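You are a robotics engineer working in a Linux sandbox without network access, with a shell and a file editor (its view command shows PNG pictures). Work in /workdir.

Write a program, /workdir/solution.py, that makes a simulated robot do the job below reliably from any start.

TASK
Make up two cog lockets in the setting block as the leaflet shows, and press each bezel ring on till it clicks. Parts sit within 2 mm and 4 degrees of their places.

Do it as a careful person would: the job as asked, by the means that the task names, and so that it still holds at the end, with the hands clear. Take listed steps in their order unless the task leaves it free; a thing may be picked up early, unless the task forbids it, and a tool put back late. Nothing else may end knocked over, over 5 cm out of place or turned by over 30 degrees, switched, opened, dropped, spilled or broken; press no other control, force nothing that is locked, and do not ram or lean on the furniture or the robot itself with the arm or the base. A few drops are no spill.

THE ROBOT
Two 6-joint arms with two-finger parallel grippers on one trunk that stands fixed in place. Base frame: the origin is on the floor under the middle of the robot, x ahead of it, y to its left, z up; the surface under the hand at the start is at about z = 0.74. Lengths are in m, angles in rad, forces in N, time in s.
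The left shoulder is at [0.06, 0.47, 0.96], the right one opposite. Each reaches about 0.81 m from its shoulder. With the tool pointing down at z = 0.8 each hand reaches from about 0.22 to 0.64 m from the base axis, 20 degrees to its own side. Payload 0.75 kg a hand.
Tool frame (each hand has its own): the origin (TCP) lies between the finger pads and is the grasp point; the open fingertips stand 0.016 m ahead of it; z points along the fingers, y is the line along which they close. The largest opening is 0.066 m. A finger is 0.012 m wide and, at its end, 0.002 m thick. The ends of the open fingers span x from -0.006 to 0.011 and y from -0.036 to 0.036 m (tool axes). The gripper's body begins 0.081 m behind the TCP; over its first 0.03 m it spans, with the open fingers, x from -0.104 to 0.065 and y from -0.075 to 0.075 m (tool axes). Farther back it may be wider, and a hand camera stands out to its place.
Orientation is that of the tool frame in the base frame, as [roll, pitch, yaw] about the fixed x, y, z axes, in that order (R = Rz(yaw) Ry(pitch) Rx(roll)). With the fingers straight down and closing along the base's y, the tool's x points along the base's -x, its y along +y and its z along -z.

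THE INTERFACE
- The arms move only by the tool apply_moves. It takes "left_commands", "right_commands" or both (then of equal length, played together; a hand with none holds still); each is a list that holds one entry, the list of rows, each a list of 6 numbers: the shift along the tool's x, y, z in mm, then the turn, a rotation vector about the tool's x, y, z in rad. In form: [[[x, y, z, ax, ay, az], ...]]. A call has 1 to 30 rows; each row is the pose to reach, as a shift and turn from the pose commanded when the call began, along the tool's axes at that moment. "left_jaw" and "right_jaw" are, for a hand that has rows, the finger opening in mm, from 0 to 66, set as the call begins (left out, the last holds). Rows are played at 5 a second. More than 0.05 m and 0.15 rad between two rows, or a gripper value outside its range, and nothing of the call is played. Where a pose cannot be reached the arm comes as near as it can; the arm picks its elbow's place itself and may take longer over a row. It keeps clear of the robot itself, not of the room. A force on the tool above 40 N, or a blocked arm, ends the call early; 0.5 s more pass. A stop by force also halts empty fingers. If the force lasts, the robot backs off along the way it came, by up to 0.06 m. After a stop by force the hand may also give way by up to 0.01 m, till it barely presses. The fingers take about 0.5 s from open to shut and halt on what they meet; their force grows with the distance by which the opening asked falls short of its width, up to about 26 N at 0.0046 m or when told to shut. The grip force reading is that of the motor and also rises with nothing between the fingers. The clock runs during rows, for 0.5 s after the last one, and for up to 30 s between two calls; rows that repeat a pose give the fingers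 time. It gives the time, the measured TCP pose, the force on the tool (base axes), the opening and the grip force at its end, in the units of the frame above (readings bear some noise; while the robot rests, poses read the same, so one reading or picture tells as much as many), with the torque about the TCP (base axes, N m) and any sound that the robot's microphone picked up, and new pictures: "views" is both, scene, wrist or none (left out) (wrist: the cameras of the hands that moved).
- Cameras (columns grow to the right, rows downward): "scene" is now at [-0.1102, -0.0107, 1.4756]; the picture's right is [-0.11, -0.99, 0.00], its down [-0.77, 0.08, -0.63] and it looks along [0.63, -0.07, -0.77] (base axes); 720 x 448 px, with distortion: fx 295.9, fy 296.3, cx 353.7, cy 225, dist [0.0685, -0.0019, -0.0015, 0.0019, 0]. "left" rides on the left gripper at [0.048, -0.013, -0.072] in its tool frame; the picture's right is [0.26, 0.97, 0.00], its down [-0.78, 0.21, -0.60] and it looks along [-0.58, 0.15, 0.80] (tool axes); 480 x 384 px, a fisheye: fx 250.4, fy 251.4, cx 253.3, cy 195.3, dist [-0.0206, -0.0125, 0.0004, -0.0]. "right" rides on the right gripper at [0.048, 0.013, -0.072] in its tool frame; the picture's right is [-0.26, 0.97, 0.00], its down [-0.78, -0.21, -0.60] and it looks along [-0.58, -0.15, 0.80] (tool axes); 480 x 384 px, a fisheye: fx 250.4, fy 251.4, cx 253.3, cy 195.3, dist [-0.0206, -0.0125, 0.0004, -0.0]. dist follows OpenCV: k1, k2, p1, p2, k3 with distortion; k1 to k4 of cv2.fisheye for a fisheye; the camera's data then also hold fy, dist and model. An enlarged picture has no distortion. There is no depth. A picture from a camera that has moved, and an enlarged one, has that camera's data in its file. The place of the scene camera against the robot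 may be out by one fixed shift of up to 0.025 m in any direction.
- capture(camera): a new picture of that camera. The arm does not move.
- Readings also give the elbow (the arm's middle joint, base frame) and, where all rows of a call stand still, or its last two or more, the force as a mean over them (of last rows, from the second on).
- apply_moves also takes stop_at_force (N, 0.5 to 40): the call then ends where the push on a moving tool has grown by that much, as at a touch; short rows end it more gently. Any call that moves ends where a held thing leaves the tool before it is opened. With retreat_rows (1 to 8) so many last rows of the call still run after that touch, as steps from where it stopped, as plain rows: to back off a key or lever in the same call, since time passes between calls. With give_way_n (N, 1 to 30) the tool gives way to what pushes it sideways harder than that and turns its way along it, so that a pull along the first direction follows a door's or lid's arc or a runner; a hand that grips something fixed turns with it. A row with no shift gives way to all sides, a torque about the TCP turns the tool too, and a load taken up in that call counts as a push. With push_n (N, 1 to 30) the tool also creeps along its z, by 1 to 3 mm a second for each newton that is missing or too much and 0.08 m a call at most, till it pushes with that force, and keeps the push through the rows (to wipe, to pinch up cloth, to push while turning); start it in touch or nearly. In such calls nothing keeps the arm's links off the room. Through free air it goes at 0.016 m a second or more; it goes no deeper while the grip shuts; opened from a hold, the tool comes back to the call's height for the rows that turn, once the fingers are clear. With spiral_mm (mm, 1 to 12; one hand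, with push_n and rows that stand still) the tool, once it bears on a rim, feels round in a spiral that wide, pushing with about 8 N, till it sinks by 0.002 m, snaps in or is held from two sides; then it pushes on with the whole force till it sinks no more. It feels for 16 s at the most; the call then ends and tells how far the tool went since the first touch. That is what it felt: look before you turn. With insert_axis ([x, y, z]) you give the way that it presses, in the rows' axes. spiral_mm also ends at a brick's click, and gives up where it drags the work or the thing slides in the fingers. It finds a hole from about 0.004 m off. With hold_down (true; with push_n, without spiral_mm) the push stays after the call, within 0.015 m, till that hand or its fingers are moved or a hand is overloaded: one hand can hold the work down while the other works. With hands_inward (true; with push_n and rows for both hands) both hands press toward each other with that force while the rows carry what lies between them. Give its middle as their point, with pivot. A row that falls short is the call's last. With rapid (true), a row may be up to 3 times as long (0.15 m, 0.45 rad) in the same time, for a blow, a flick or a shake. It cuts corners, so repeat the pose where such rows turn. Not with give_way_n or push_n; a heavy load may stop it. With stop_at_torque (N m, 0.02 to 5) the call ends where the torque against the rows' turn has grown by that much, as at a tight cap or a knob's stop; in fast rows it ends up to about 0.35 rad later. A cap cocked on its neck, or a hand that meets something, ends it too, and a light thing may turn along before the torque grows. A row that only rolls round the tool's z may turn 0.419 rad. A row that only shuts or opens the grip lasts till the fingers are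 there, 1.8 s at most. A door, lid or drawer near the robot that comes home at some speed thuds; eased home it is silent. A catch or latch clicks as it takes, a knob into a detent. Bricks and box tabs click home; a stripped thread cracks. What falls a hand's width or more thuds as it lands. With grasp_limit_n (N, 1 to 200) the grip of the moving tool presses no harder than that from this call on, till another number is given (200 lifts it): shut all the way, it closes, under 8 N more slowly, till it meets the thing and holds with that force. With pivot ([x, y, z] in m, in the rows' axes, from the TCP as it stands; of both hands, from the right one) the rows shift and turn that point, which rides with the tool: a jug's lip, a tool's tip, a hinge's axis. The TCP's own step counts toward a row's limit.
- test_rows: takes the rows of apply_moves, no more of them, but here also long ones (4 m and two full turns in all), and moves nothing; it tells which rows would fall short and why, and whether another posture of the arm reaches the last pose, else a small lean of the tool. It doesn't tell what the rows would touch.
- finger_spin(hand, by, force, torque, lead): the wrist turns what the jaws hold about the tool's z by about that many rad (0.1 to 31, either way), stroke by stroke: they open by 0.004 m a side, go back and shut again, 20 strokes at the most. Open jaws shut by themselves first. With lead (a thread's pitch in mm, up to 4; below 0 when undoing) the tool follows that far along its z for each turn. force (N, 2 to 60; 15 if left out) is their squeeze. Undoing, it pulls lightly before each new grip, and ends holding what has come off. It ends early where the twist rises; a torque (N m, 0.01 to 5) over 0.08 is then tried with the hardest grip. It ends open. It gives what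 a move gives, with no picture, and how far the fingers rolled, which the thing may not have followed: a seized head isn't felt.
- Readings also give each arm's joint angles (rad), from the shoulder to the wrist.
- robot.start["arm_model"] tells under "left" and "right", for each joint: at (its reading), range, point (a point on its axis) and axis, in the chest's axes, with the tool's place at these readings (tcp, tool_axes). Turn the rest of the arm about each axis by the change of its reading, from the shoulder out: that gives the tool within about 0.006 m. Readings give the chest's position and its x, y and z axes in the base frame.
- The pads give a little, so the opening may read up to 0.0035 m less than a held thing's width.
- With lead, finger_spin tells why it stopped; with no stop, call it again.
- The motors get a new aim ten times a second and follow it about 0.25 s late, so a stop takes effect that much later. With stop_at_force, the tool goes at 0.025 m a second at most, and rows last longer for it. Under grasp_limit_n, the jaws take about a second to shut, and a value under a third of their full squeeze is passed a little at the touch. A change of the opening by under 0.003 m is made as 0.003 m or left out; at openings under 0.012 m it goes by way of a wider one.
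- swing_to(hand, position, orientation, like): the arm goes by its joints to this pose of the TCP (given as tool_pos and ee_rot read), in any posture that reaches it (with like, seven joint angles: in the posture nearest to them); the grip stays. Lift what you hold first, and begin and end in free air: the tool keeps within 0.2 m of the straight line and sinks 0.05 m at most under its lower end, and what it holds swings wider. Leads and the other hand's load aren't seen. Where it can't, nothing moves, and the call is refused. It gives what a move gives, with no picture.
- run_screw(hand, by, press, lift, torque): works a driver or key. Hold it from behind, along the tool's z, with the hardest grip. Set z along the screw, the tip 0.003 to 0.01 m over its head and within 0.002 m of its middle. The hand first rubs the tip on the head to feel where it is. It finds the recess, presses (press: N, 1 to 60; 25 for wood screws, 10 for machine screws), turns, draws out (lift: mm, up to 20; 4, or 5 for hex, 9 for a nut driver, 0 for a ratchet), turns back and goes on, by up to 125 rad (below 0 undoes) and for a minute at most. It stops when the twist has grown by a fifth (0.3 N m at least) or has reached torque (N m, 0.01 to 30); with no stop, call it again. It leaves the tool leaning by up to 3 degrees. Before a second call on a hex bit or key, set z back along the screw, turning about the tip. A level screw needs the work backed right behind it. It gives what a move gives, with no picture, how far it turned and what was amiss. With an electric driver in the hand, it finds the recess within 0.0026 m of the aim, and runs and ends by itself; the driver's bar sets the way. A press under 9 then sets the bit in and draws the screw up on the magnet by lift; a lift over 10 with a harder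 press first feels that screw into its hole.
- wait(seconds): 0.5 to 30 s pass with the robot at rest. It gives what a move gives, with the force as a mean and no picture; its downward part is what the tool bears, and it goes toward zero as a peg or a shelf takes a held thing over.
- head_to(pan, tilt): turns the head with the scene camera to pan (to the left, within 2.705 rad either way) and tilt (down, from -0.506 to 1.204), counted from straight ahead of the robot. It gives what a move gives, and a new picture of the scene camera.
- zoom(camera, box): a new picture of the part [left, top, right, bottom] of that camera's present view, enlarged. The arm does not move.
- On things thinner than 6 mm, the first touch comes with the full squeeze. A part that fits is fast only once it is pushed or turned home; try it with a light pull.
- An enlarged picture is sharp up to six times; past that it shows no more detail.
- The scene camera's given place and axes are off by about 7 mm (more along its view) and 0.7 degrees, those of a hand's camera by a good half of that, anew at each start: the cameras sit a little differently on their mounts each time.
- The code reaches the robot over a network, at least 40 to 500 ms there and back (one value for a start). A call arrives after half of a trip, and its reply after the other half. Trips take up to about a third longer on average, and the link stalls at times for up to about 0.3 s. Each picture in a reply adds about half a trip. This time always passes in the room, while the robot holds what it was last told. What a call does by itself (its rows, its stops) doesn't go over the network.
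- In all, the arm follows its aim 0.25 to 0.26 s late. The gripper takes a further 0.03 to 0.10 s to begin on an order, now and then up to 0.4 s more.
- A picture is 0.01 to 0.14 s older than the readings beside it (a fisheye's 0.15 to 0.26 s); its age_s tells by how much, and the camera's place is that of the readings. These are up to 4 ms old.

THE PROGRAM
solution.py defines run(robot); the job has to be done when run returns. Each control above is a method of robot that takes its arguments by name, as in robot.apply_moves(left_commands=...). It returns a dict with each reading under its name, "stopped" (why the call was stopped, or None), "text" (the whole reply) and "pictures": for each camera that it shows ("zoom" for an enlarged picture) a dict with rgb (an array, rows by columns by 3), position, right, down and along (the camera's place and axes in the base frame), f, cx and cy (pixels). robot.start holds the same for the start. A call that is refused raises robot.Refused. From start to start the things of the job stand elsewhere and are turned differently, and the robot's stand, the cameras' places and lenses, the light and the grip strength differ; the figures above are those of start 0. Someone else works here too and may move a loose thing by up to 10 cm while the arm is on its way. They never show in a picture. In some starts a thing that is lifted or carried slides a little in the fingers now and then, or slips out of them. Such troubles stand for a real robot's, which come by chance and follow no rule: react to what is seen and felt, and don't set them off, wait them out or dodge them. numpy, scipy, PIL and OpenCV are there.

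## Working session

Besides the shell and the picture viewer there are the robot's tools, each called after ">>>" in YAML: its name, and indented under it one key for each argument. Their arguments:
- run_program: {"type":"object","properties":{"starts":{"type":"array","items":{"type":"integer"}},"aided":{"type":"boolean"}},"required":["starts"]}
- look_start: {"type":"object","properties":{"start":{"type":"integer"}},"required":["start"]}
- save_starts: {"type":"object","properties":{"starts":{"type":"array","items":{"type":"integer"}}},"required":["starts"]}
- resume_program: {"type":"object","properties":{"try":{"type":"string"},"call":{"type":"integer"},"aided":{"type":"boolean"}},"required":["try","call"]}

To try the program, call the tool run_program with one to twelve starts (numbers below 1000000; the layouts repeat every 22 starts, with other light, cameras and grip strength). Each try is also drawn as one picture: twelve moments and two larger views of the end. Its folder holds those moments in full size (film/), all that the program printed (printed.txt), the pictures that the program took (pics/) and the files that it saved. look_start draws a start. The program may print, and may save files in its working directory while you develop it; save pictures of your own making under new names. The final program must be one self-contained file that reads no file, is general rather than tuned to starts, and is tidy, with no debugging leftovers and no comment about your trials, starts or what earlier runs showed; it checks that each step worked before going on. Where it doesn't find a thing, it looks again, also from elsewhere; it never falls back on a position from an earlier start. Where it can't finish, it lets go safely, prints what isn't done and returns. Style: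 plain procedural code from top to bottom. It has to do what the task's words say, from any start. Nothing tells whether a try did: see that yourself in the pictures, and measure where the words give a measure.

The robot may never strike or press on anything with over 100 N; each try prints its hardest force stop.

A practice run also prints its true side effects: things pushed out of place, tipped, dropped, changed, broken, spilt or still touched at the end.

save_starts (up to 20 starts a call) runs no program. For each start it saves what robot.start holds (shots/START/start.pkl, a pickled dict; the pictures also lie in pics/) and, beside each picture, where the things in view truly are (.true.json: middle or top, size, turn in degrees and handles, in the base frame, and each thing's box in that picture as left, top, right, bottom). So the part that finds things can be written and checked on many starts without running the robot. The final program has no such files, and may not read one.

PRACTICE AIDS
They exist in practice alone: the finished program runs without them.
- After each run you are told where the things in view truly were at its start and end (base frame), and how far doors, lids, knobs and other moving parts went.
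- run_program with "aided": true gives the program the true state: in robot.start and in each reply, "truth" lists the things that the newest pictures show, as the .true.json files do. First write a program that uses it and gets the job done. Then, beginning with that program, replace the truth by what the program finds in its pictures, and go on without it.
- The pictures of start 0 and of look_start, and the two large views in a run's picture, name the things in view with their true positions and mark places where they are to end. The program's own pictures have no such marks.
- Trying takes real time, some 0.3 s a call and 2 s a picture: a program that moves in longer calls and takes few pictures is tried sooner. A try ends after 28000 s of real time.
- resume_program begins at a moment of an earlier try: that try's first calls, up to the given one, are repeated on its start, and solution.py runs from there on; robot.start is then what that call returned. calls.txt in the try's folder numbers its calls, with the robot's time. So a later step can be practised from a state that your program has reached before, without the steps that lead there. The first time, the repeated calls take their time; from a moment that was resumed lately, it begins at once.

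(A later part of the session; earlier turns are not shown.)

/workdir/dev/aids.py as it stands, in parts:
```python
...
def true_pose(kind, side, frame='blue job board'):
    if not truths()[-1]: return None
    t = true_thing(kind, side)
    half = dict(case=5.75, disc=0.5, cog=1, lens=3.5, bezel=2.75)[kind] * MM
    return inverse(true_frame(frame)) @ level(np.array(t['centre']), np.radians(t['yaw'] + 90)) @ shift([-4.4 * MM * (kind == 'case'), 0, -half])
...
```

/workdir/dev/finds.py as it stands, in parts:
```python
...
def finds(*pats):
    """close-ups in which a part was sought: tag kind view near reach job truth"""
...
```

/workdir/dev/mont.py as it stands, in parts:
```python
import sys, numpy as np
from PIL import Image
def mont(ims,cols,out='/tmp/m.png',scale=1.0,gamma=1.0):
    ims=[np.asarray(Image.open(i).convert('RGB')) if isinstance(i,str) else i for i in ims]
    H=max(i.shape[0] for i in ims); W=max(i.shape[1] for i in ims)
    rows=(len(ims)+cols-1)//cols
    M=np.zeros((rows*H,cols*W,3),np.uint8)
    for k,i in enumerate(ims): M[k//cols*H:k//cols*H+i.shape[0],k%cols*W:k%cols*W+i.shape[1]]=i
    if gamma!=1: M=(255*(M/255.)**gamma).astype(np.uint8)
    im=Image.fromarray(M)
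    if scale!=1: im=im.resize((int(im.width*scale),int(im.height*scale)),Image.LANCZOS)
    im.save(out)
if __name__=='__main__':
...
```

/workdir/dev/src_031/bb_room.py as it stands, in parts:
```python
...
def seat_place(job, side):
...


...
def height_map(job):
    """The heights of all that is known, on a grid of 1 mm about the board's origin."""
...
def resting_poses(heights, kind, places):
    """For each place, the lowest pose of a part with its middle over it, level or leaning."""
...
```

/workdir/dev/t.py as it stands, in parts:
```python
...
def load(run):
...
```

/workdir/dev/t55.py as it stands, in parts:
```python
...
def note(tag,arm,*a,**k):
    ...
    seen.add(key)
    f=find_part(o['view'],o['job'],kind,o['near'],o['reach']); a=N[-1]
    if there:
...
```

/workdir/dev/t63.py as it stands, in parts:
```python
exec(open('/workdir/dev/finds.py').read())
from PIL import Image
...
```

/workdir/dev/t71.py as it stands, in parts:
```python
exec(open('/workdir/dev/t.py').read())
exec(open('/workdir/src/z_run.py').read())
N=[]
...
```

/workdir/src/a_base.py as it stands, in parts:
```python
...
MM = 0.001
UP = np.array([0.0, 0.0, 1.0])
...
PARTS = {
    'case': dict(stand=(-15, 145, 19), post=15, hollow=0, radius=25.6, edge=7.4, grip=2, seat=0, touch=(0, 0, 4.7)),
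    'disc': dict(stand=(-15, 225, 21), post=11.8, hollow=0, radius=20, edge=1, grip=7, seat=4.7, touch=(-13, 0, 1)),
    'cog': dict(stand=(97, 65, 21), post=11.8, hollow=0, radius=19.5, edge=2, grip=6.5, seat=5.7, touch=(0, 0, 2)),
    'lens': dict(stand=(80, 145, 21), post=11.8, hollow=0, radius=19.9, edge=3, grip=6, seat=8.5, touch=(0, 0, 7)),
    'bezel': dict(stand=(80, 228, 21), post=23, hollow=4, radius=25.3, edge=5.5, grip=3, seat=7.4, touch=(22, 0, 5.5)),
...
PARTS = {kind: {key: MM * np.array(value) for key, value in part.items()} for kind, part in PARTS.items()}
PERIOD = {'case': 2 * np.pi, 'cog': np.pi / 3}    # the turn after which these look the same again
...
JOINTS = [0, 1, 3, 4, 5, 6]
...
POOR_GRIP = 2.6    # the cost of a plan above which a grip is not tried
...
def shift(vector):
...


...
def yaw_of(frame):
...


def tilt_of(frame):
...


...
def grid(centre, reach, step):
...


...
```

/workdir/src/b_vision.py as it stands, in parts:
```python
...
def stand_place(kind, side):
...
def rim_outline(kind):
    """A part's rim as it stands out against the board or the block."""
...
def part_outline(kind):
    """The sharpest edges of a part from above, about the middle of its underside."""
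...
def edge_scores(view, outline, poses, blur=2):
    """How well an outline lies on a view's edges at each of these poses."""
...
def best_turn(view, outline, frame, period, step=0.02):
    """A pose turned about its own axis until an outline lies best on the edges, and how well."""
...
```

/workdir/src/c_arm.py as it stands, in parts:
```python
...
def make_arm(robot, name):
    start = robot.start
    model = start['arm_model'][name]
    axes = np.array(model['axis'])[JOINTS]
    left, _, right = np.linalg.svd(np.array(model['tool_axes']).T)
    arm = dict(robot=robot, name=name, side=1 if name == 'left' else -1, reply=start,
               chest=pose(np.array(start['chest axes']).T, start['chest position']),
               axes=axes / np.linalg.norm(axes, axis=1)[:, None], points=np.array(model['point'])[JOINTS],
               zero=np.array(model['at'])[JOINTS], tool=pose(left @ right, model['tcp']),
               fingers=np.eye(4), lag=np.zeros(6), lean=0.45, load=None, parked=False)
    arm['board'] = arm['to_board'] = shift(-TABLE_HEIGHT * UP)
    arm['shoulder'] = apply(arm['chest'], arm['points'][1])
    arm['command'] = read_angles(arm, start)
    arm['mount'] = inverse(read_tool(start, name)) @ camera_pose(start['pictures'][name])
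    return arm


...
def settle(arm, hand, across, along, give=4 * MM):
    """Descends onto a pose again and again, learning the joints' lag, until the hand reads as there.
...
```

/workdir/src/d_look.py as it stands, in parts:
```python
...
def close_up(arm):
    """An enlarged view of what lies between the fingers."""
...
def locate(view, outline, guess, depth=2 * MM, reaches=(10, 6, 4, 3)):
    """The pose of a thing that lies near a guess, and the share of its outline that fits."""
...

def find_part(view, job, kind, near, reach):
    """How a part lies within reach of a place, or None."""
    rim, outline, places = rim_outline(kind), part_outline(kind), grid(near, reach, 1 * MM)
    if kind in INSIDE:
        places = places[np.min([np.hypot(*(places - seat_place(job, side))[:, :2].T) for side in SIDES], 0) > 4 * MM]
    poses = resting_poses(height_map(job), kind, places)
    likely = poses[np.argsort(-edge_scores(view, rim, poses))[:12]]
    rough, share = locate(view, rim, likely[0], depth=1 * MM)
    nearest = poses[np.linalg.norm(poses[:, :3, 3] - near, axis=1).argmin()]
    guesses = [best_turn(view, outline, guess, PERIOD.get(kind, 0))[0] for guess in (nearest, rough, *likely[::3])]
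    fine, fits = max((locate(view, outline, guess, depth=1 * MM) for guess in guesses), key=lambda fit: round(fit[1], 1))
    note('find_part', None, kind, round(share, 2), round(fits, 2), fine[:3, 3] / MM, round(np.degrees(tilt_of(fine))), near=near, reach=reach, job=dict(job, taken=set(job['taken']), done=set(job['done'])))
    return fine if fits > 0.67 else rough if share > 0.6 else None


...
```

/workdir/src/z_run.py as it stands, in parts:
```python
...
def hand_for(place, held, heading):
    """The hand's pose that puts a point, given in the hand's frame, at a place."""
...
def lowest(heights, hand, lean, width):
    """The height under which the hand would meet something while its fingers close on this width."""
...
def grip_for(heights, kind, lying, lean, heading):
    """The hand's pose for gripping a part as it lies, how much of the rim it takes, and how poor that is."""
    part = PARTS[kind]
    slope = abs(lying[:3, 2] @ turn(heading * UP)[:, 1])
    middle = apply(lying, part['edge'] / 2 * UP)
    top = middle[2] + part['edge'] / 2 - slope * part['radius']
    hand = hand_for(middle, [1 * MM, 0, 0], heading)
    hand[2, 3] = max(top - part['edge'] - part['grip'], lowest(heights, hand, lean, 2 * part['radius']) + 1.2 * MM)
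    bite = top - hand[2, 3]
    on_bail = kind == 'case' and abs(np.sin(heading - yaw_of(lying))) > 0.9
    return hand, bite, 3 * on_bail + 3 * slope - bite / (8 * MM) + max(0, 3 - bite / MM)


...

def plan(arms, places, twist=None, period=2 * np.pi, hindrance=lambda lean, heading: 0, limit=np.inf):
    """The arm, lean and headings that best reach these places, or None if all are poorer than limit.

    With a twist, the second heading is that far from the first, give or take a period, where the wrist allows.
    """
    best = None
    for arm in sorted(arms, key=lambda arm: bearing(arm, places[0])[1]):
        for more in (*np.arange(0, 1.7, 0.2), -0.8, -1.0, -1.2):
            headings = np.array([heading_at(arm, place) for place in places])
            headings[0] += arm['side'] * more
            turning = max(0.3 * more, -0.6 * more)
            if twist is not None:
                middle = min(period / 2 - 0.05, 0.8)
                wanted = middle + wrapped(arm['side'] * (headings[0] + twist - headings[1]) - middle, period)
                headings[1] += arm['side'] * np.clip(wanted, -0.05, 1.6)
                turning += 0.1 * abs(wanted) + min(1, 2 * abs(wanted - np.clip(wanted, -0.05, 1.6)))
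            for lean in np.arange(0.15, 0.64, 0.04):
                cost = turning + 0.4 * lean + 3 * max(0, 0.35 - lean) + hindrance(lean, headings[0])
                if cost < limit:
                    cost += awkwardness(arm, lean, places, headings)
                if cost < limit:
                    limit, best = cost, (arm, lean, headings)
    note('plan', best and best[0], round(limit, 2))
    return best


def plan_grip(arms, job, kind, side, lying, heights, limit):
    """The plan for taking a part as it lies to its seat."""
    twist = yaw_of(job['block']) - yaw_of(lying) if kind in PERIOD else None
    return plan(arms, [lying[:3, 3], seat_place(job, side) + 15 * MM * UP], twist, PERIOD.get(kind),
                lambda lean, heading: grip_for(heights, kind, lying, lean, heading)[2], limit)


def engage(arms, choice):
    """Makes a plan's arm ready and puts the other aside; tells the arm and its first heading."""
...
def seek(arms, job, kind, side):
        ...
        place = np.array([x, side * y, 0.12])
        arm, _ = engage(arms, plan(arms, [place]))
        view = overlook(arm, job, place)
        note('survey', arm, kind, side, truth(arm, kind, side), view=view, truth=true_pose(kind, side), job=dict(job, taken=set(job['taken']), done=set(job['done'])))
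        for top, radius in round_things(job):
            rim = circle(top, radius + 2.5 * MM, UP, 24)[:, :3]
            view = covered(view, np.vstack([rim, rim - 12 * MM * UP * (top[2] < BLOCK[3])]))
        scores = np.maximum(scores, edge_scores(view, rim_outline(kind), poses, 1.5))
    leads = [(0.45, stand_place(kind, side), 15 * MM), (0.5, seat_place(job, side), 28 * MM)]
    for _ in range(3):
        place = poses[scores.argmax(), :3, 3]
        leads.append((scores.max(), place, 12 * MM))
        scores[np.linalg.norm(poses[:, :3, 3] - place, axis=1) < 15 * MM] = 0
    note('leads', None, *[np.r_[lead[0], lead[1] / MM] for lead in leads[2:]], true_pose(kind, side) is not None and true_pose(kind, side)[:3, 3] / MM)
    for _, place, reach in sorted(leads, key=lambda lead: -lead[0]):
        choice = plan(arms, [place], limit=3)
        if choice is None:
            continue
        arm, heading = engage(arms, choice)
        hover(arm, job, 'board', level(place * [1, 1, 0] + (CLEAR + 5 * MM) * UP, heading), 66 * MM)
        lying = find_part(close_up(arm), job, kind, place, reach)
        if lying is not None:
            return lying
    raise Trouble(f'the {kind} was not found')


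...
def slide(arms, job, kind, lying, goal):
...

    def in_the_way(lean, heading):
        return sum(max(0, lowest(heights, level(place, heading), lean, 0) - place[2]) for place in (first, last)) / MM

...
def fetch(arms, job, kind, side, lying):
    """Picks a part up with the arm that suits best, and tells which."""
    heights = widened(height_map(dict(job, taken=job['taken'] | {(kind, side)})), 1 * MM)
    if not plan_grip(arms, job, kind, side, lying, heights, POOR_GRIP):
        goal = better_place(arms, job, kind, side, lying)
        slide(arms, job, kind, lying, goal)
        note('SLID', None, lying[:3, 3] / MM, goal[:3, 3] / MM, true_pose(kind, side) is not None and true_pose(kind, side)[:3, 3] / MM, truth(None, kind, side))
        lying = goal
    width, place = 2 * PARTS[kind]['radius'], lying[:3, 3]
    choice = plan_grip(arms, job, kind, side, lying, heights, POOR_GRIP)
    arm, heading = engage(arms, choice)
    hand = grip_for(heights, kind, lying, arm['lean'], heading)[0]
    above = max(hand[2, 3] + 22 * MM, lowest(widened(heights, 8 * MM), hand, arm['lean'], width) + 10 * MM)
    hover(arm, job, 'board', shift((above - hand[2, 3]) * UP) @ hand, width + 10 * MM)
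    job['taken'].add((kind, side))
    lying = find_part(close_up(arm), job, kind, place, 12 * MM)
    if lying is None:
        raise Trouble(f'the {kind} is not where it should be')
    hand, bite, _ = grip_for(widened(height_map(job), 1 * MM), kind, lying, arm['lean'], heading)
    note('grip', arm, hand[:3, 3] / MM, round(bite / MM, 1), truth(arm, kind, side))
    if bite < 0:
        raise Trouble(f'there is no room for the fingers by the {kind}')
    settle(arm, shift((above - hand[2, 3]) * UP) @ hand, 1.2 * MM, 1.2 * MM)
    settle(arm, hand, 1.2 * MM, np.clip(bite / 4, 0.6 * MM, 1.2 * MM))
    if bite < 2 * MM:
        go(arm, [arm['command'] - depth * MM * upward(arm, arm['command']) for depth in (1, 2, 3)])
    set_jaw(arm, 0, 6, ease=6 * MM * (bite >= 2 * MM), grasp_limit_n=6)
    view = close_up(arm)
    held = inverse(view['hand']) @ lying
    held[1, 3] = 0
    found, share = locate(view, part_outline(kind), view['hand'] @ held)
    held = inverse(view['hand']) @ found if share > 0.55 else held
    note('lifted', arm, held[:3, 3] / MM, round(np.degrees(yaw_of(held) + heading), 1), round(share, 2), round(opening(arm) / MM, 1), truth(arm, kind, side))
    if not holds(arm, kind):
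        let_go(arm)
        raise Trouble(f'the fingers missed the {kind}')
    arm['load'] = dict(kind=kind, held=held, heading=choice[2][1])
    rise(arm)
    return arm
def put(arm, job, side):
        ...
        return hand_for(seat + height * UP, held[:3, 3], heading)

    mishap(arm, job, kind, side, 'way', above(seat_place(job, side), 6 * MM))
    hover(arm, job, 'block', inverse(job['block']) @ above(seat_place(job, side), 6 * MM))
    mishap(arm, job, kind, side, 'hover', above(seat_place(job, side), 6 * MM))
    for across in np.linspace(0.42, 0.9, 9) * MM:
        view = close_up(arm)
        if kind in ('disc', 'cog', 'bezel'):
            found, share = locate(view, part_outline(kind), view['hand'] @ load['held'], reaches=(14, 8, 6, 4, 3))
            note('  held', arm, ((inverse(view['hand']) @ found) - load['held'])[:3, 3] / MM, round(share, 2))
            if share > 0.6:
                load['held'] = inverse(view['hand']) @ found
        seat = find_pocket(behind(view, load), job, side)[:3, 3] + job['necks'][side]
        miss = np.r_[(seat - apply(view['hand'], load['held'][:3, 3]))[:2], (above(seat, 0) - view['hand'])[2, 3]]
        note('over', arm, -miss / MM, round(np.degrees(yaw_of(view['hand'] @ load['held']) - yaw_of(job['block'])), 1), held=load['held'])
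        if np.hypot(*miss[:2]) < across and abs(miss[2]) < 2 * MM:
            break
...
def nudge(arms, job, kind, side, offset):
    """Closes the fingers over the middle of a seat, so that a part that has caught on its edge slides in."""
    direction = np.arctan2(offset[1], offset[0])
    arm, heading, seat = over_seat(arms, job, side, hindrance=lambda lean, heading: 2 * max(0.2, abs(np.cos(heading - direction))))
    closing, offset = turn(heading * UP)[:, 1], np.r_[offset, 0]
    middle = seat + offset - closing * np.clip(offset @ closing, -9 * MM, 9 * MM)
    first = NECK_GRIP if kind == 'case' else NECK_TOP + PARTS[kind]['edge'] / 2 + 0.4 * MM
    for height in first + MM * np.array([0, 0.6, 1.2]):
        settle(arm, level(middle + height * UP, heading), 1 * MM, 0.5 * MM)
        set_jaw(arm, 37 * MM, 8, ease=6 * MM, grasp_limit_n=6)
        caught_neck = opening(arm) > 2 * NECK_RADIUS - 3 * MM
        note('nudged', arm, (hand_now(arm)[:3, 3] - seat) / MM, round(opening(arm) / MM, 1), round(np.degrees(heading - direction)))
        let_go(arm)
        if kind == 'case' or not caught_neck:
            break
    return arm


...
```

```bash
cd /workdir && python3 - <<'E'
exec(open('/workdir/dev/t.py').read())
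np.set_printoptions(precision=3)
for run,lo,hi in (('034_start89',312,356),('034_start89',1090,1121)):
  L=load(run)
  for i in range(lo,hi):
    e=L[i]
    if e[0]=='call' and e[1]=='apply_moves' and 'left_commands' in e[2]: 
        T=[t for t in e[3].get('truth') or [] if 'disc' in t['name'] and t['centre'][1]>0]
        print(i,np.array(e[3].get('left_joint angles'))[JOINTS],np.array(e[3]['left_tool_pos'])*1000,e[3]['left_contact_force'],e[3]['left_grip_width'],T and (T[0]['centre'],T[0]['tilt']))
    elif e[0]=='note' and 'locate' not in e[1]: print(i,e[1],*[np.round(a,1) if isinstance(a,np.ndarray) else a for a in e[3][:3]])
E
```

```text
312 turns -1 0.75 [1.1]
313 SEATED ('disc', [0.0, 0.0, 4.5], 18, 0)
314 PART disc 1 269.1
315 plan -0.55
316 plan -0.55
317 choose 0.63 [-0.5 -0.7]
320 [ 0.719  0.492  1.831 -0.384  0.328 -2.541] [460.4 151.9 818.9] [-5.8, 5.0, 2.9] 0.05 ([0.467, 0.125, 0.761], 0)
322 look [0.9 0.8] [-12.    1.5  -2.4] [-1.4  1.5 -0.9]
323 [ 0.719  0.59   1.798 -0.623  0.274 -2.318] [472.9 150.1 786.9] [-0.1, 1.2, 4.0] 0.05 ([0.467, 0.125, 0.761], 0)
324    settle [ 0.8 -3.3  5.9] [0. 0. 0. 0. 0. 0.]
325 [ 0.719  0.6    1.799 -0.637  0.288 -2.299] [471.3 154.3 781.1] [-4.2, 4.5, 3.6] 0.05 ([0.467, 0.125, 0.761], 0)
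326    settle [-0.1  0.8 -0.4] [  0.    7.9   3.1 -18.9   5.8  19.3]
328 look [1.  0.1] [-6.7  1.2 -3.4] [ 0.7  1.8 -1. ]
330 close_up
338 find_part disc 1.0 1.0
339 grip [-16.2 225.3  13.4] 8.0 ('disc', [-15.0, 180.0, -10.5], 0, 0)
340 [ 0.719  0.604  1.792 -0.777  0.274 -2.159] [479.9 152.5 785.6] [0.4, 0.2, 3.3] 0.05 ([0.467, 0.125, 0.761], 0)
341    settle [ 2.  -0.1  1.5] [  0.    7.6   4.1 -23.6   2.7  22.4]
342 [ 0.719  0.604  1.799 -0.775  0.269 -2.155] [477.6 153.2 783.5] [-2.6, 2.3, 3.8] 0.05 ([0.467, 0.125, 0.761], 0)
343    settle [-0.1  0.7 -0.7] [  0.    7.5   6.3 -20.7   0.   20. ]
344 [ 0.719  0.656  1.794 -0.939  0.236 -1.993] [478.9 152.9 763. ] [2.3, -1.3, 2.8] 0.05 ([0.467, 0.125, 0.761], 0)
345    settle [ 1.8 -1.   1.6] [  0.    7.3   5.6 -17.2   0.   15.4]
346 [ 0.721  0.656  1.798 -0.925  0.236 -2.   ] [477.4 153.5 761.9] [-0.6, 0.1, 3.7] 0.05 ([0.467, 0.125, 0.761], 0)
347    settle [ 0.3 -0.3  0.3] [  0.    7.1   7.7 -16.3  -1.   15.9]
348 [ 0.721  0.656  1.798 -0.935  0.23  -1.993] [477.5 152.4 762.3] [4.4, -4.1, 0.1] 0.0392 ([0.466, 0.122, 0.762], 0)
350 close_up
352 lifted [0.  0.  6.2] 0.2 0.05
353 [ 0.721  0.565  1.782 -0.702  0.272 -2.229] [484.1 143.9 807.7] [0.8, -0.3, -5.7] 0.0392 ([0.477, 0.114, 0.811], 3)
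354 [ 0.721  0.564  1.782 -0.7    0.272 -2.229] [484.1 143.8 808. ] [0.7, -1.0, -5.6] 0.0392 ([0.477, 0.114, 0.812], 4)
355 [ 0.721  0.562  1.78  -0.688  0.272 -2.244] [483.8 143.1 808.7] [2.5, -2.4, -4.9] 0.0659 ([0.483, 0.106, 0.756], 20)
1092 [ 0.716  0.862  1.14  -0.243  0.644 -2.719] [558.2  74.6 812.2] [-9.1, 8.6, 2.4] 0.0511 []
1094 look [1.  0.6] [-2.9  4.6 -1.4] [ 0.6 -0.1 -0.4]
1095 [ 0.716  0.939  1.103 -0.248  0.597 -2.707] [562.6  68.9 781.4] [0.7, -0.9, 2.9] 0.0511 []
1096    settle [-0.1  0.2  0. ] [ 0.   5.3  6.2 -3.6 -8.1  5.8]
1098 look [1.  0.4] [-2.7  1.1 -0.7] [-0.1 -0.1 -0.1]
1100 close_up
1108 find_part lens 0.93 0.93
1109 grip [ 79.  145.1  15.2] 9.0 ('lens', [80.0, 100.0, -9.5], 0, 0)
1110 [ 0.717  0.948  1.089 -0.244  0.599 -2.704] [563.9  67.1 779.9] [-2.2, 3.0, 2.3] 0.0511 []
1111    settle [-1.4 -0.2 -2. ] [  0.    4.5   9.1  -5.1 -12.5   7.1]
1112 [ 0.717  0.944  1.091 -0.26   0.592 -2.7  ] [566.   67.3 782.6] [2.0, -0.8, 3.7] 0.0511 []
1113    settle [ 0.6 -0.1  1. ] [  0.    4.    8.5  -8.9 -12.7   7.4]
1114 [ 0.717  0.983  1.093 -0.267  0.557 -2.688] [564.2  67.8 760.5] [1.3, -0.2, 3.4] 0.0511 []
1115    settle [ 0.4 -0.6  0.5] [ 0.   5.1  6.2 -6.2 -8.9  6.3]
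1116 [ 0.717  0.986  1.094 -0.271  0.555 -2.684] [564.1  68.3 758.7] [6.2, -5.4, 0.0] 0.0392 []
1118 close_up
1120 lifted [0.5 0.  7.3] 0.1 0.34
```

```bash
cd /workdir && python3 - <<'E'
p='src/z_run.py'; s=open(p).read()
def rep(a,b,n=1):
    global s
    assert s.count(a)>=1,(a,s.count(a))
    assert n==0 or s.count(a)==n,(a,s.count(a))
    s=s.replace(a,b)
rep('''    hand = hand_for(middle, [1 * MM, 0, 0], heading)
    hand[2, 3] = max(top - part['edge'] - part['grip'], lowest(heights, hand, lean, 2 * part['radius']) + 1.2 * MM)
    bite = top - hand[2, 3]
''','''    grips = []
    for further in (0, 3 * MM):
        hand = hand_for(middle, [1 * MM + further, 0, 0], heading)
        hand[2, 3] = max(top - part['edge'] - part['grip'], lowest(heights, hand, lean, 2 * part['radius']) + 1.2 * MM)
        grips.append((hand, top - hand[2, 3] - further * np.tan(lean)))
    hand, bite = max(grips, key=lambda grip: grip[1])
''')
rep("hindrance=lambda lean, heading: 0,","hindrance=lambda arm, lean, heading: 0,")
rep("hindrance(lean, headings[0])","hindrance(arm, lean, headings[0])")
rep('''    """The plan for taking a part as it lies to its seat."""
    twist = yaw_of(job['block']) - yaw_of(lying) if kind in PERIOD else None
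    return plan(arms, [lying[:3, 3], seat_place(job, side) + 15 * MM * UP], twist, PERIOD.get(kind),
                lambda lean, heading: grip_for(heights, kind, lying, lean, heading)[2], limit)
''','''    """The plan for taking a part as it lies to its seat; each vain try at this place counts against an arm."""
    twist = yaw_of(job['block']) - yaw_of(lying) if kind in PERIOD else None
    place = lying[:3, 3]

    def hindrance(arm, lean, heading):
        tries = sum(np.linalg.norm(earlier - place) < 10 * MM for earlier in arm['tries'])
        return grip_for(heights, kind, lying, lean, heading)[2] + 0.7 * tries

    return plan(arms, [place, seat_place(job, side) + 15 * MM * UP], twist, PERIOD.get(kind), hindrance, limit)
''')
rep("def in_the_way(lean, heading):","def in_the_way(arm, lean, heading):")
rep("hindrance=lambda lean, heading: 2 * max(0.2, abs(np.cos(heading - direction))))","hindrance=lambda arm, lean, heading: 2 * max(0.2, abs(np.cos(heading - direction))))")
rep('''    leads = [(0.45, stand_place(kind, side), 15 * MM), (0.5, seat_place(job, side), 28 * MM)]
    for _ in range(3):
        place = poses[scores.argmax(), :3, 3]
        leads.append((scores.max(), place, 12 * MM))
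        scores[np.linalg.norm(poses[:, :3, 3] - place, axis=1) < 15 * MM] = 0
    note('leads', None, *[np.r_[lead[0], lead[1] / MM] for lead in leads[2:]], true_pose(kind, side) is not None and true_pose(kind, side)[:3, 3] / MM)
    for _, place, reach in sorted(leads, key=lambda lead: -lead[0]):
        choice = plan(arms, [place], limit=3)
''','''    leads = [(0.45, shift(stand_place(kind, side)), 15 * MM), (0.5, shift(seat_place(job, side)), 28 * MM)]
    for _ in range(3):
        guess = poses[scores.argmax()]
        leads.append((scores.max(), guess, 12 * MM))
        scores[np.linalg.norm((poses - guess)[:, :3, 3], axis=1) < 15 * MM] = 0
    note('leads', None, *[np.r_[lead[0], lead[1][:3, 3] / MM] for lead in leads[2:]], true_pose(kind, side) is not None and true_pose(kind, side)[:3, 3] / MM)
    for _, guess, reach in sorted(leads, key=lambda lead: -lead[0]):
        place = guess[:3, 3]
        choice = plan(arms, [place], limit=3)
''')
rep("lying = find_part(close_up(arm), job, kind, place, reach)","lying = find_part(close_up(arm), job, kind, guess, reach)")
rep('''    width, place = 2 * PARTS[kind]['radius'], lying[:3, 3]
    choice = plan_grip(arms, job, kind, side, lying, heights, POOR_GRIP)
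    arm, heading = engage(arms, choice)
''','''    width = 2 * PARTS[kind]['radius']
    choice = plan_grip(arms, job, kind, side, lying, heights, POOR_GRIP)
    arm, heading = engage(arms, choice)
    arm['tries'].append(lying[:3, 3])
''')
rep("lying = find_part(close_up(arm), job, kind, place, 12 * MM)","lying = find_part(close_up(arm), job, kind, lying, 12 * MM)")
rep('''    settle(arm, hand, 1.2 * MM, np.clip(bite / 4, 0.6 * MM, 1.2 * MM))
    if bite < 2 * MM:
''','''    for _ in range(3):
        settle(arm, hand, 1.2 * MM, np.clip(bite / 4, 0.6 * MM, 1.2 * MM))
        found, share = find_again(close_up(arm), kind, lying)
        error = (lying - found)[:3, 3]
        note('  check', arm, error / MM, round(share, 2))
        if share < 0.6 or np.linalg.norm(error) < 2.2 * MM:
            break
        arm['to_board'] = shift(error) @ arm['to_board']
    if bite < 2 * MM:
''')
rep("found, share = locate(view, part_outline(kind), view['hand'] @ held)","found, share = find_again(view, kind, view['hand'] @ held)")
rep("found, share = locate(view, part_outline(kind), view['hand'] @ load['held'], reaches=(14, 8, 6, 4, 3))","found, share = find_again(view, kind, view['hand'] @ load['held'])")
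open(p,'w').write(s)
p='src/c_arm.py'; s=open(p).read()
rep("load=None, parked=False)","load=None, parked=False, tries=[])")
open(p,'w').write(s)
p='src/d_look.py'; s=open(p).read()
rep('''def find_part(view, job, kind, near, reach):
    """How a part lies within reach of a place, or None."""
    rim, outline, places = rim_outline(kind), part_outline(kind), grid(near, reach, 1 * MM)
''','''def find_part(view, job, kind, guess, reach):
    """How a part lies within reach of a guess, or None."""
    rim, outline, places = rim_outline(kind), part_outline(kind), grid(guess[:3, 3], reach, 1 * MM)
''')
rep('''    nearest = poses[np.linalg.norm(poses[:, :3, 3] - near, axis=1).argmin()]
    guesses = [best_turn(view, outline, guess, PERIOD.get(kind, 0))[0] for guess in (nearest, rough, *likely[::3])]
    fine, fits = max((locate(view, outline, guess, depth=1 * MM) for guess in guesses), key=lambda fit: round(fit[1], 1))
''','''    starts = [best_turn(view, outline, start, PERIOD.get(kind, 0))[0] for start in (guess, rough, *likely)]
    fine, fits = max((locate(view, outline, start, depth=1 * MM) for start in starts), key=lambda fit: round(fit[1], 1))
''')
rep("near=near, reach=reach","near=guess[:3, 3], guess=guess, reach=reach")
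rep('''    return fine if fits > 0.67 else rough if share > 0.6 else None
''','''    return fine if fits > (0.5 if kind == 'cog' else 0.67) else rough if share > 0.6 else None


def find_again(view, kind, guess):
    """The pose of a part that lies within 9 mm of a guess, and the share of its outline that fits."""
    outline = part_outline(kind)
    found, share = locate(view, outline, guess, reaches=(14, 8, 6, 4, 3))
    if share > 0.6:
        return found, share
    poses = np.array([shift(step) @ guess for step in grid(np.zeros(3), 9 * MM, 0.7 * MM)])
    return locate(view, outline, poses[edge_scores(view, outline, poses).argmax()])
''')
open(p,'w').write(s)
E
sed -i "s/f=find_part(o\['view'\],o\['job'\],kind,o\['near'\],o\['reach'\])/P=resting_poses(height_map(o['job']),kind,np.array([o['near']]))[0]; f=find_part(o['view'],o['job'],kind,P,o['reach'])/" dev/t55.py
timeout 570 python3 dev/t55.py 034 031 | cut -c1-1500
```

```text
case there: 0.95/1.00 0.88/0.96 0.82/0.89 0.95/0.99 0.95/1.00 0.94/0.69 0.93/0.93 0.88/0.97 0.90/0.97 0.95/1.00 0.95/1.00 0.65/0.76 0.62/0.79 0.95/1.00 [031_76:231 tilt 0 err 0.6 12] 0.95/1.00 0.95/1.00 0.80/0.89 0.85/0.93 0.95/1.00 0.92/0.97 0.92/0.97 0.94/1.00 0.95/1.00 [031_77:316 tilt 30 err 2.7 29] 0.87/0.94 [031_77:339 tilt 30 err 3.0 28] 0.97/1.00 0.95/1.00 0.95/1.00 0.95/1.00 0.95/1.00 0.95/1.00 0.95/1.00 0.95/1.00 0.89/0.97 0.90/0.96 0.95/1.00 0.58/1.00 [034_91:337 tilt 0 err 5.5 9] 0.53/1.00 0.94/0.97 0.93/0.98
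   not there: 0.35/0.37 0.42/0.42
disc there: 1.00/1.00 1.00/1.00 1.00/1.00 1.00/1.00 1.00/1.00 1.00/1.00 1.00/1.00 1.00/1.00 1.00/1.00 1.00/0.86 1.00/0.87 1.00/0.97 1.00/1.00 1.00/1.00 1.00/0.91 0.98/0.86 1.00/0.92 0.97/0.90 1.00/1.00 1.00/1.00 1.00/1.00 1.00/0.88 1.00/0.86
   not there: 1.00/0.87 [034_90:594 FALSE]
cog there: 0.28/0.98 0.38/0.96 0.33/0.94 0.23/1.00 0.32/1.00 0.28/0.97 0.23/1.00 0.28/1.00 0.20/1.00 0.22/1.00 0.20/1.00 0.30/1.00 0.17/1.00 0.30/1.00 0.31/0.89 0.30/0.86 0.25/0.99 0.28/1.00 0.33/1.00 0.23/1.00 0.40/0.56 [034_88:751 tilt 18 err 0.8 4] 0.27/0.46 [034_88:940 tilt 18 err None False] 0.32/1.00 0.28/1.00 0.28/1.00 0.33/0.60 [034_90:1328 tilt 180 err 0.3 0] 0.32/1.00 0.25/1.00 0.30/1.00
   not there: 0.30/0.09 0.13/0.02 0.17/0.15 0.08/0.00 0.32/0.29 0.30/0.25 0.37/0.22 0.30/0.27
lens there: 0.97/0.95 1.00/1.00 1.00/0.99 0.80/0.76 0.85/0.84 0.93/0.94 1.00/0.99 0.98/0.99 0.93/0.93 0.65/0.97 [034_89:1202 tilt 180 err 0.6 0] 0.65/0.79 [034_89:1229 tilt 180 err 0.8 0] 1.00/1.00 0.90/0.88 0.97/0.98
   not there: 0.18/0.30
bezel there: 0.85/1.00 0.92/0.95 0.70/0.89 0.85/1.00 0.82/0.90 0.78/0.89 0.87/1.00 0.73/1.00 0.82/0.22 [031_77:1359 tilt 165 err 0.9 11] 0.80/0.22 [031_77:1379 tilt 165 err 1.1 12] 0.33/0.78 [031_77:1533 tilt 180 err 1.2 11] 0.43/0.82 [031_77:1555 tilt 180 err 1.1 4] 0.78/1.00 0.87/0.28 0.92/0.36 0.83/1.00 0.80/0.26 0.87/1.00 0.68/1.00 0.18/0.07 [034_91:1355 tilt 0 err None False] 1.00/0.07 0.80/1.00
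   not there: 0.40/0.57 0.23/0.32 0.10/0.07 0.10/0.08
```

```bash
cd /workdir && cat > dev/t73.py <<'E'
exec(open('/workdir/dev/finds.py').read())
for o in finds('034_start88'):
    if o['tag'] not in ('034_88:751','034_88:940','034_88:1213','034_88:1135'): continue
    v=o['view']; rim,X=rim_outline('cog'),part_outline('cog')
    P=resting_poses(height_map(o['job']),'cog',grid(o['near'],o['reach'],MM))
    for blur in (2,6):
        sc=edge_scores(v,rim,P,blur); order=np.argsort(-sc)
        print(o['tag'],o['truth'][:3,3]/MM,'blur',blur)
        for r,k in enumerate(order[:5]):
            g=best_turn(v,X,P[k],PERIOD['cog'])[0]; f,s=locate(v,X,g,depth=MM)
            print('  ',r,P[k,:3,3]/MM,round(np.degrees(tilt_of(P[k]))),round(sc[k],2),'->',f[:3,3]/MM,round(np.degrees(tilt_of(f))),round(s,2))
    d=np.linalg.norm(P[:,:3,3]-o['truth'][:3,3],axis=1)
    for k in np.argsort(d)[:4]:
        g=best_turn(v,X,P[k],PERIOD['cog'])[0]; f,s=locate(v,X,g,depth=MM)
        print('   near',list(order).index(k),P[k,:3,3]/MM,round(np.degrees(tilt_of(P[k]))),round(sc[k],2),'->',f[:3,3]/MM,round(np.degrees(tilt_of(f))),round(s,2))
E
python3 dev/t73.py
```

```text
034_88:751 [71. 80. 15.] blur 2
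   0 [70.  81.  10.7] 5 0.64 -> [70.46 80.62 13.17] 4 0.57
   1 [70.   80.   10.72] 5 0.62 -> [70.4  80.58 13.26] 3 0.55
   2 [71.   81.   12.39] 10 0.59 -> [70.29 80.63 14.42] 9 0.6
   3 [69. 81.  9.] 0 0.59 -> [70.49 80.58  9.65] 0 0.52
   4 [70. 82.  9.] 0 0.59 -> [70.71 80.71  9.69] 0 0.49
034_88:751 [71. 80. 15.] blur 6
   0 [71.   81.   12.39] 10 0.46 -> [70.29 80.63 14.42] 9 0.6
   1 [70.  81.  10.7] 5 0.46 -> [70.46 80.62 13.17] 4 0.57
   2 [70.   80.   10.72] 5 0.45 -> [70.4  80.58 13.26] 3 0.55
   3 [71.   80.   15.67] 21 0.44 -> [70.12 80.6  16.42] 17 0.52
   4 [70.   79.   12.39] 10 0.44 -> [70.31 80.65 14.24] 9 0.57
   near 3 [71.   80.   15.67] 21 0.44 -> [70.12 80.6  16.42] 17 0.52
   near 12 [71.   79.   15.67] 21 0.41 -> [70.22 80.53 15.9 ] 19 0.49
   near 14 [72.   80.   15.67] 21 0.39 -> [70.75 79.86 15.65] 18 0.79
   near 21 [72.   79.   15.67] 21 0.37 -> [70.73 79.83 15.73] 18 0.8
034_88:940 [71. 80. 15.] blur 2
   0 [70.78 80.82 14.05] 15 0.59 -> [70.51 80.84 15.43] 14 0.47
   1 [70.78 79.82 15.67] 21 0.57 -> [70.4  80.73 15.68] 18 0.46
   2 [70.78 81.82  9.  ] 0 0.55 -> [70.81 80.82  9.42] 0 0.42
   3 [71.78 81.82 14.05] 15 0.55 -> [70.52 80.83 15.39] 14 0.45
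   4 [69.78 81.82  9.  ] 0 0.55 -> [70.79 80.79  9.41] 0 0.44
034_88:940 [71. 80. 15.] blur 6
   0 [70.78 80.82 14.05] 15 0.47 -> [70.51 80.84 15.43] 14 0.47
   1 [70.78 79.82 15.67] 21 0.44 -> [70.4  80.73 15.68] 18 0.46
   2 [71.78 80.82 15.67] 21 0.44 -> [70.39 80.73 16.11] 19 0.44
   3 [71.78 81.82 14.05] 15 0.43 -> [70.52 80.83 15.39] 14 0.45
   4 [69.78 78.82 14.05] 15 0.41 -> [70.6  80.85 14.86] 16 0.49
   near 1 [70.78 79.82 15.67] 21 0.44 -> [70.4  80.73 15.68] 18 0.46
   near 6 [71.78 79.82 15.67] 21 0.4 -> [71.16 80.02 15.73] 17 0.82
   near 0 [70.78 80.82 14.05] 15 0.47 -> [70.51 80.84 15.43] 14 0.47
   near 2 [71.78 80.82 15.67] 21 0.44 -> [70.39 80.73 16.11] 19 0.44
034_88:1135 [71. 80. 15.] blur 2
   0 [70.01 80.96 10.7 ] 5 0.58 -> [70.6  80.71 12.6 ] 2 0.46
   1 [71.01 80.96 12.39] 10 0.57 -> [70.51 80.87 13.5 ] 9 0.44
   2 [70.01 81.96  9.  ] 0 0.56 -> [70.64 80.8   9.42] 0 0.41
   3 [71.01 81.96 10.7 ] 5 0.55 -> [70.61 80.77 12.59] 2 0.45
   4 [70.01 79.96 10.7 ] 5 0.54 -> [70.61 80.73 12.74] 2 0.45
034_88:1135 [71. 80. 15.] blur 6
   0 [71.01 80.96 12.39] 10 0.46 -> [70.51 80.87 13.5 ] 9 0.44
   1 [71.01 79.96 15.67] 21 0.44 -> [70.28 80.7  15.38] 19 0.44
   2 [70.01 80.96 10.7 ] 5 0.44 -> [70.6  80.71 12.6 ] 2 0.46
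   3 [71.01 81.96 10.7 ] 5 0.43 -> [70.61 80.77 12.59] 2 0.45
   4 [72.01 80.96 15.67] 21 0.43 -> [70.28 80.72 15.23] 19 0.47
   near 1 [71.01 79.96 15.67] 21 0.44 -> [70.28 80.7  15.38] 19 0.44
   near 13 [72.01 79.96 15.67] 21 0.38 -> [71.01 80.02 15.41] 18 0.82
   near 9 [71.01 78.96 15.67] 21 0.4 -> [70.81 80.52 15.98] 18 0.36
   near 4 [72.01 80.96 15.67] 21 0.43 -> [70.28 80.72 15.23] 19 0.47
034_88:1213 [71. 80. 15.] blur 2
   0 [70.  81.  10.7] 5 0.63 -> [70.64 80.7  13.28] 3 0.54
   1 [70.   80.   10.72] 5 0.6 -> [70.62 80.7  13.26] 3 0.53
   2 [71.   81.   12.39] 10 0.59 -> [70.51 80.75 14.56] 9 0.57
   3 [70. 82.  9.] 0 0.58 -> [70.93 80.85  9.66] 0 0.44
   4 [71.  82.  10.7] 5 0.57 -> [70.66 80.73 13.26] 3 0.56
034_88:1213 [71. 80. 15.] blur 6
   0 [71.   81.   12.39] 10 0.46 -> [70.51 80.75 14.56] 9 0.57
   1 [70.  81.  10.7] 5 0.45 -> [70.64 80.7  13.28] 3 0.54
   2 [70.   80.   10.72] 5 0.44 -> [70.62 80.7  13.26] 3 0.53
   3 [71.  82.  10.7] 5 0.44 -> [70.66 80.73 13.26] 3 0.56
   4 [71.   80.   15.67] 21 0.43 -> [70.32 80.68 16.41] 17 0.55
   near 4 [71.   80.   15.67] 21 0.43 -> [70.32 80.68 16.41] 17 0.55
   near 12 [71.   79.   15.67] 21 0.4 -> [70.43 80.61 15.95] 19 0.45
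   near 14 [72.   80.   15.67] 21 0.39 -> [70.94 79.97 15.76] 17 0.75
   near 22 [72.   79.   15.67] 21 0.37 -> [70.9  79.9  15.75] 17 0.71
```

```bash
cd /workdir && sed -i "s/fits > (0.5 if kind == 'cog' else 0.67)/fits > (0.4 if kind == 'cog' else 0.67)/" src/d_look.py && sh dev/build.sh src/z_run.py "case=[0.4,0.05,0,0.55],disc=[0.4,0.05,0,0.55],cog=[0.3,0.05,0,0.65],lens=[0.25,0.05,0,0.7],bezel=[0.25,0.05,0,0.7]"
```

```text
(no output)
```

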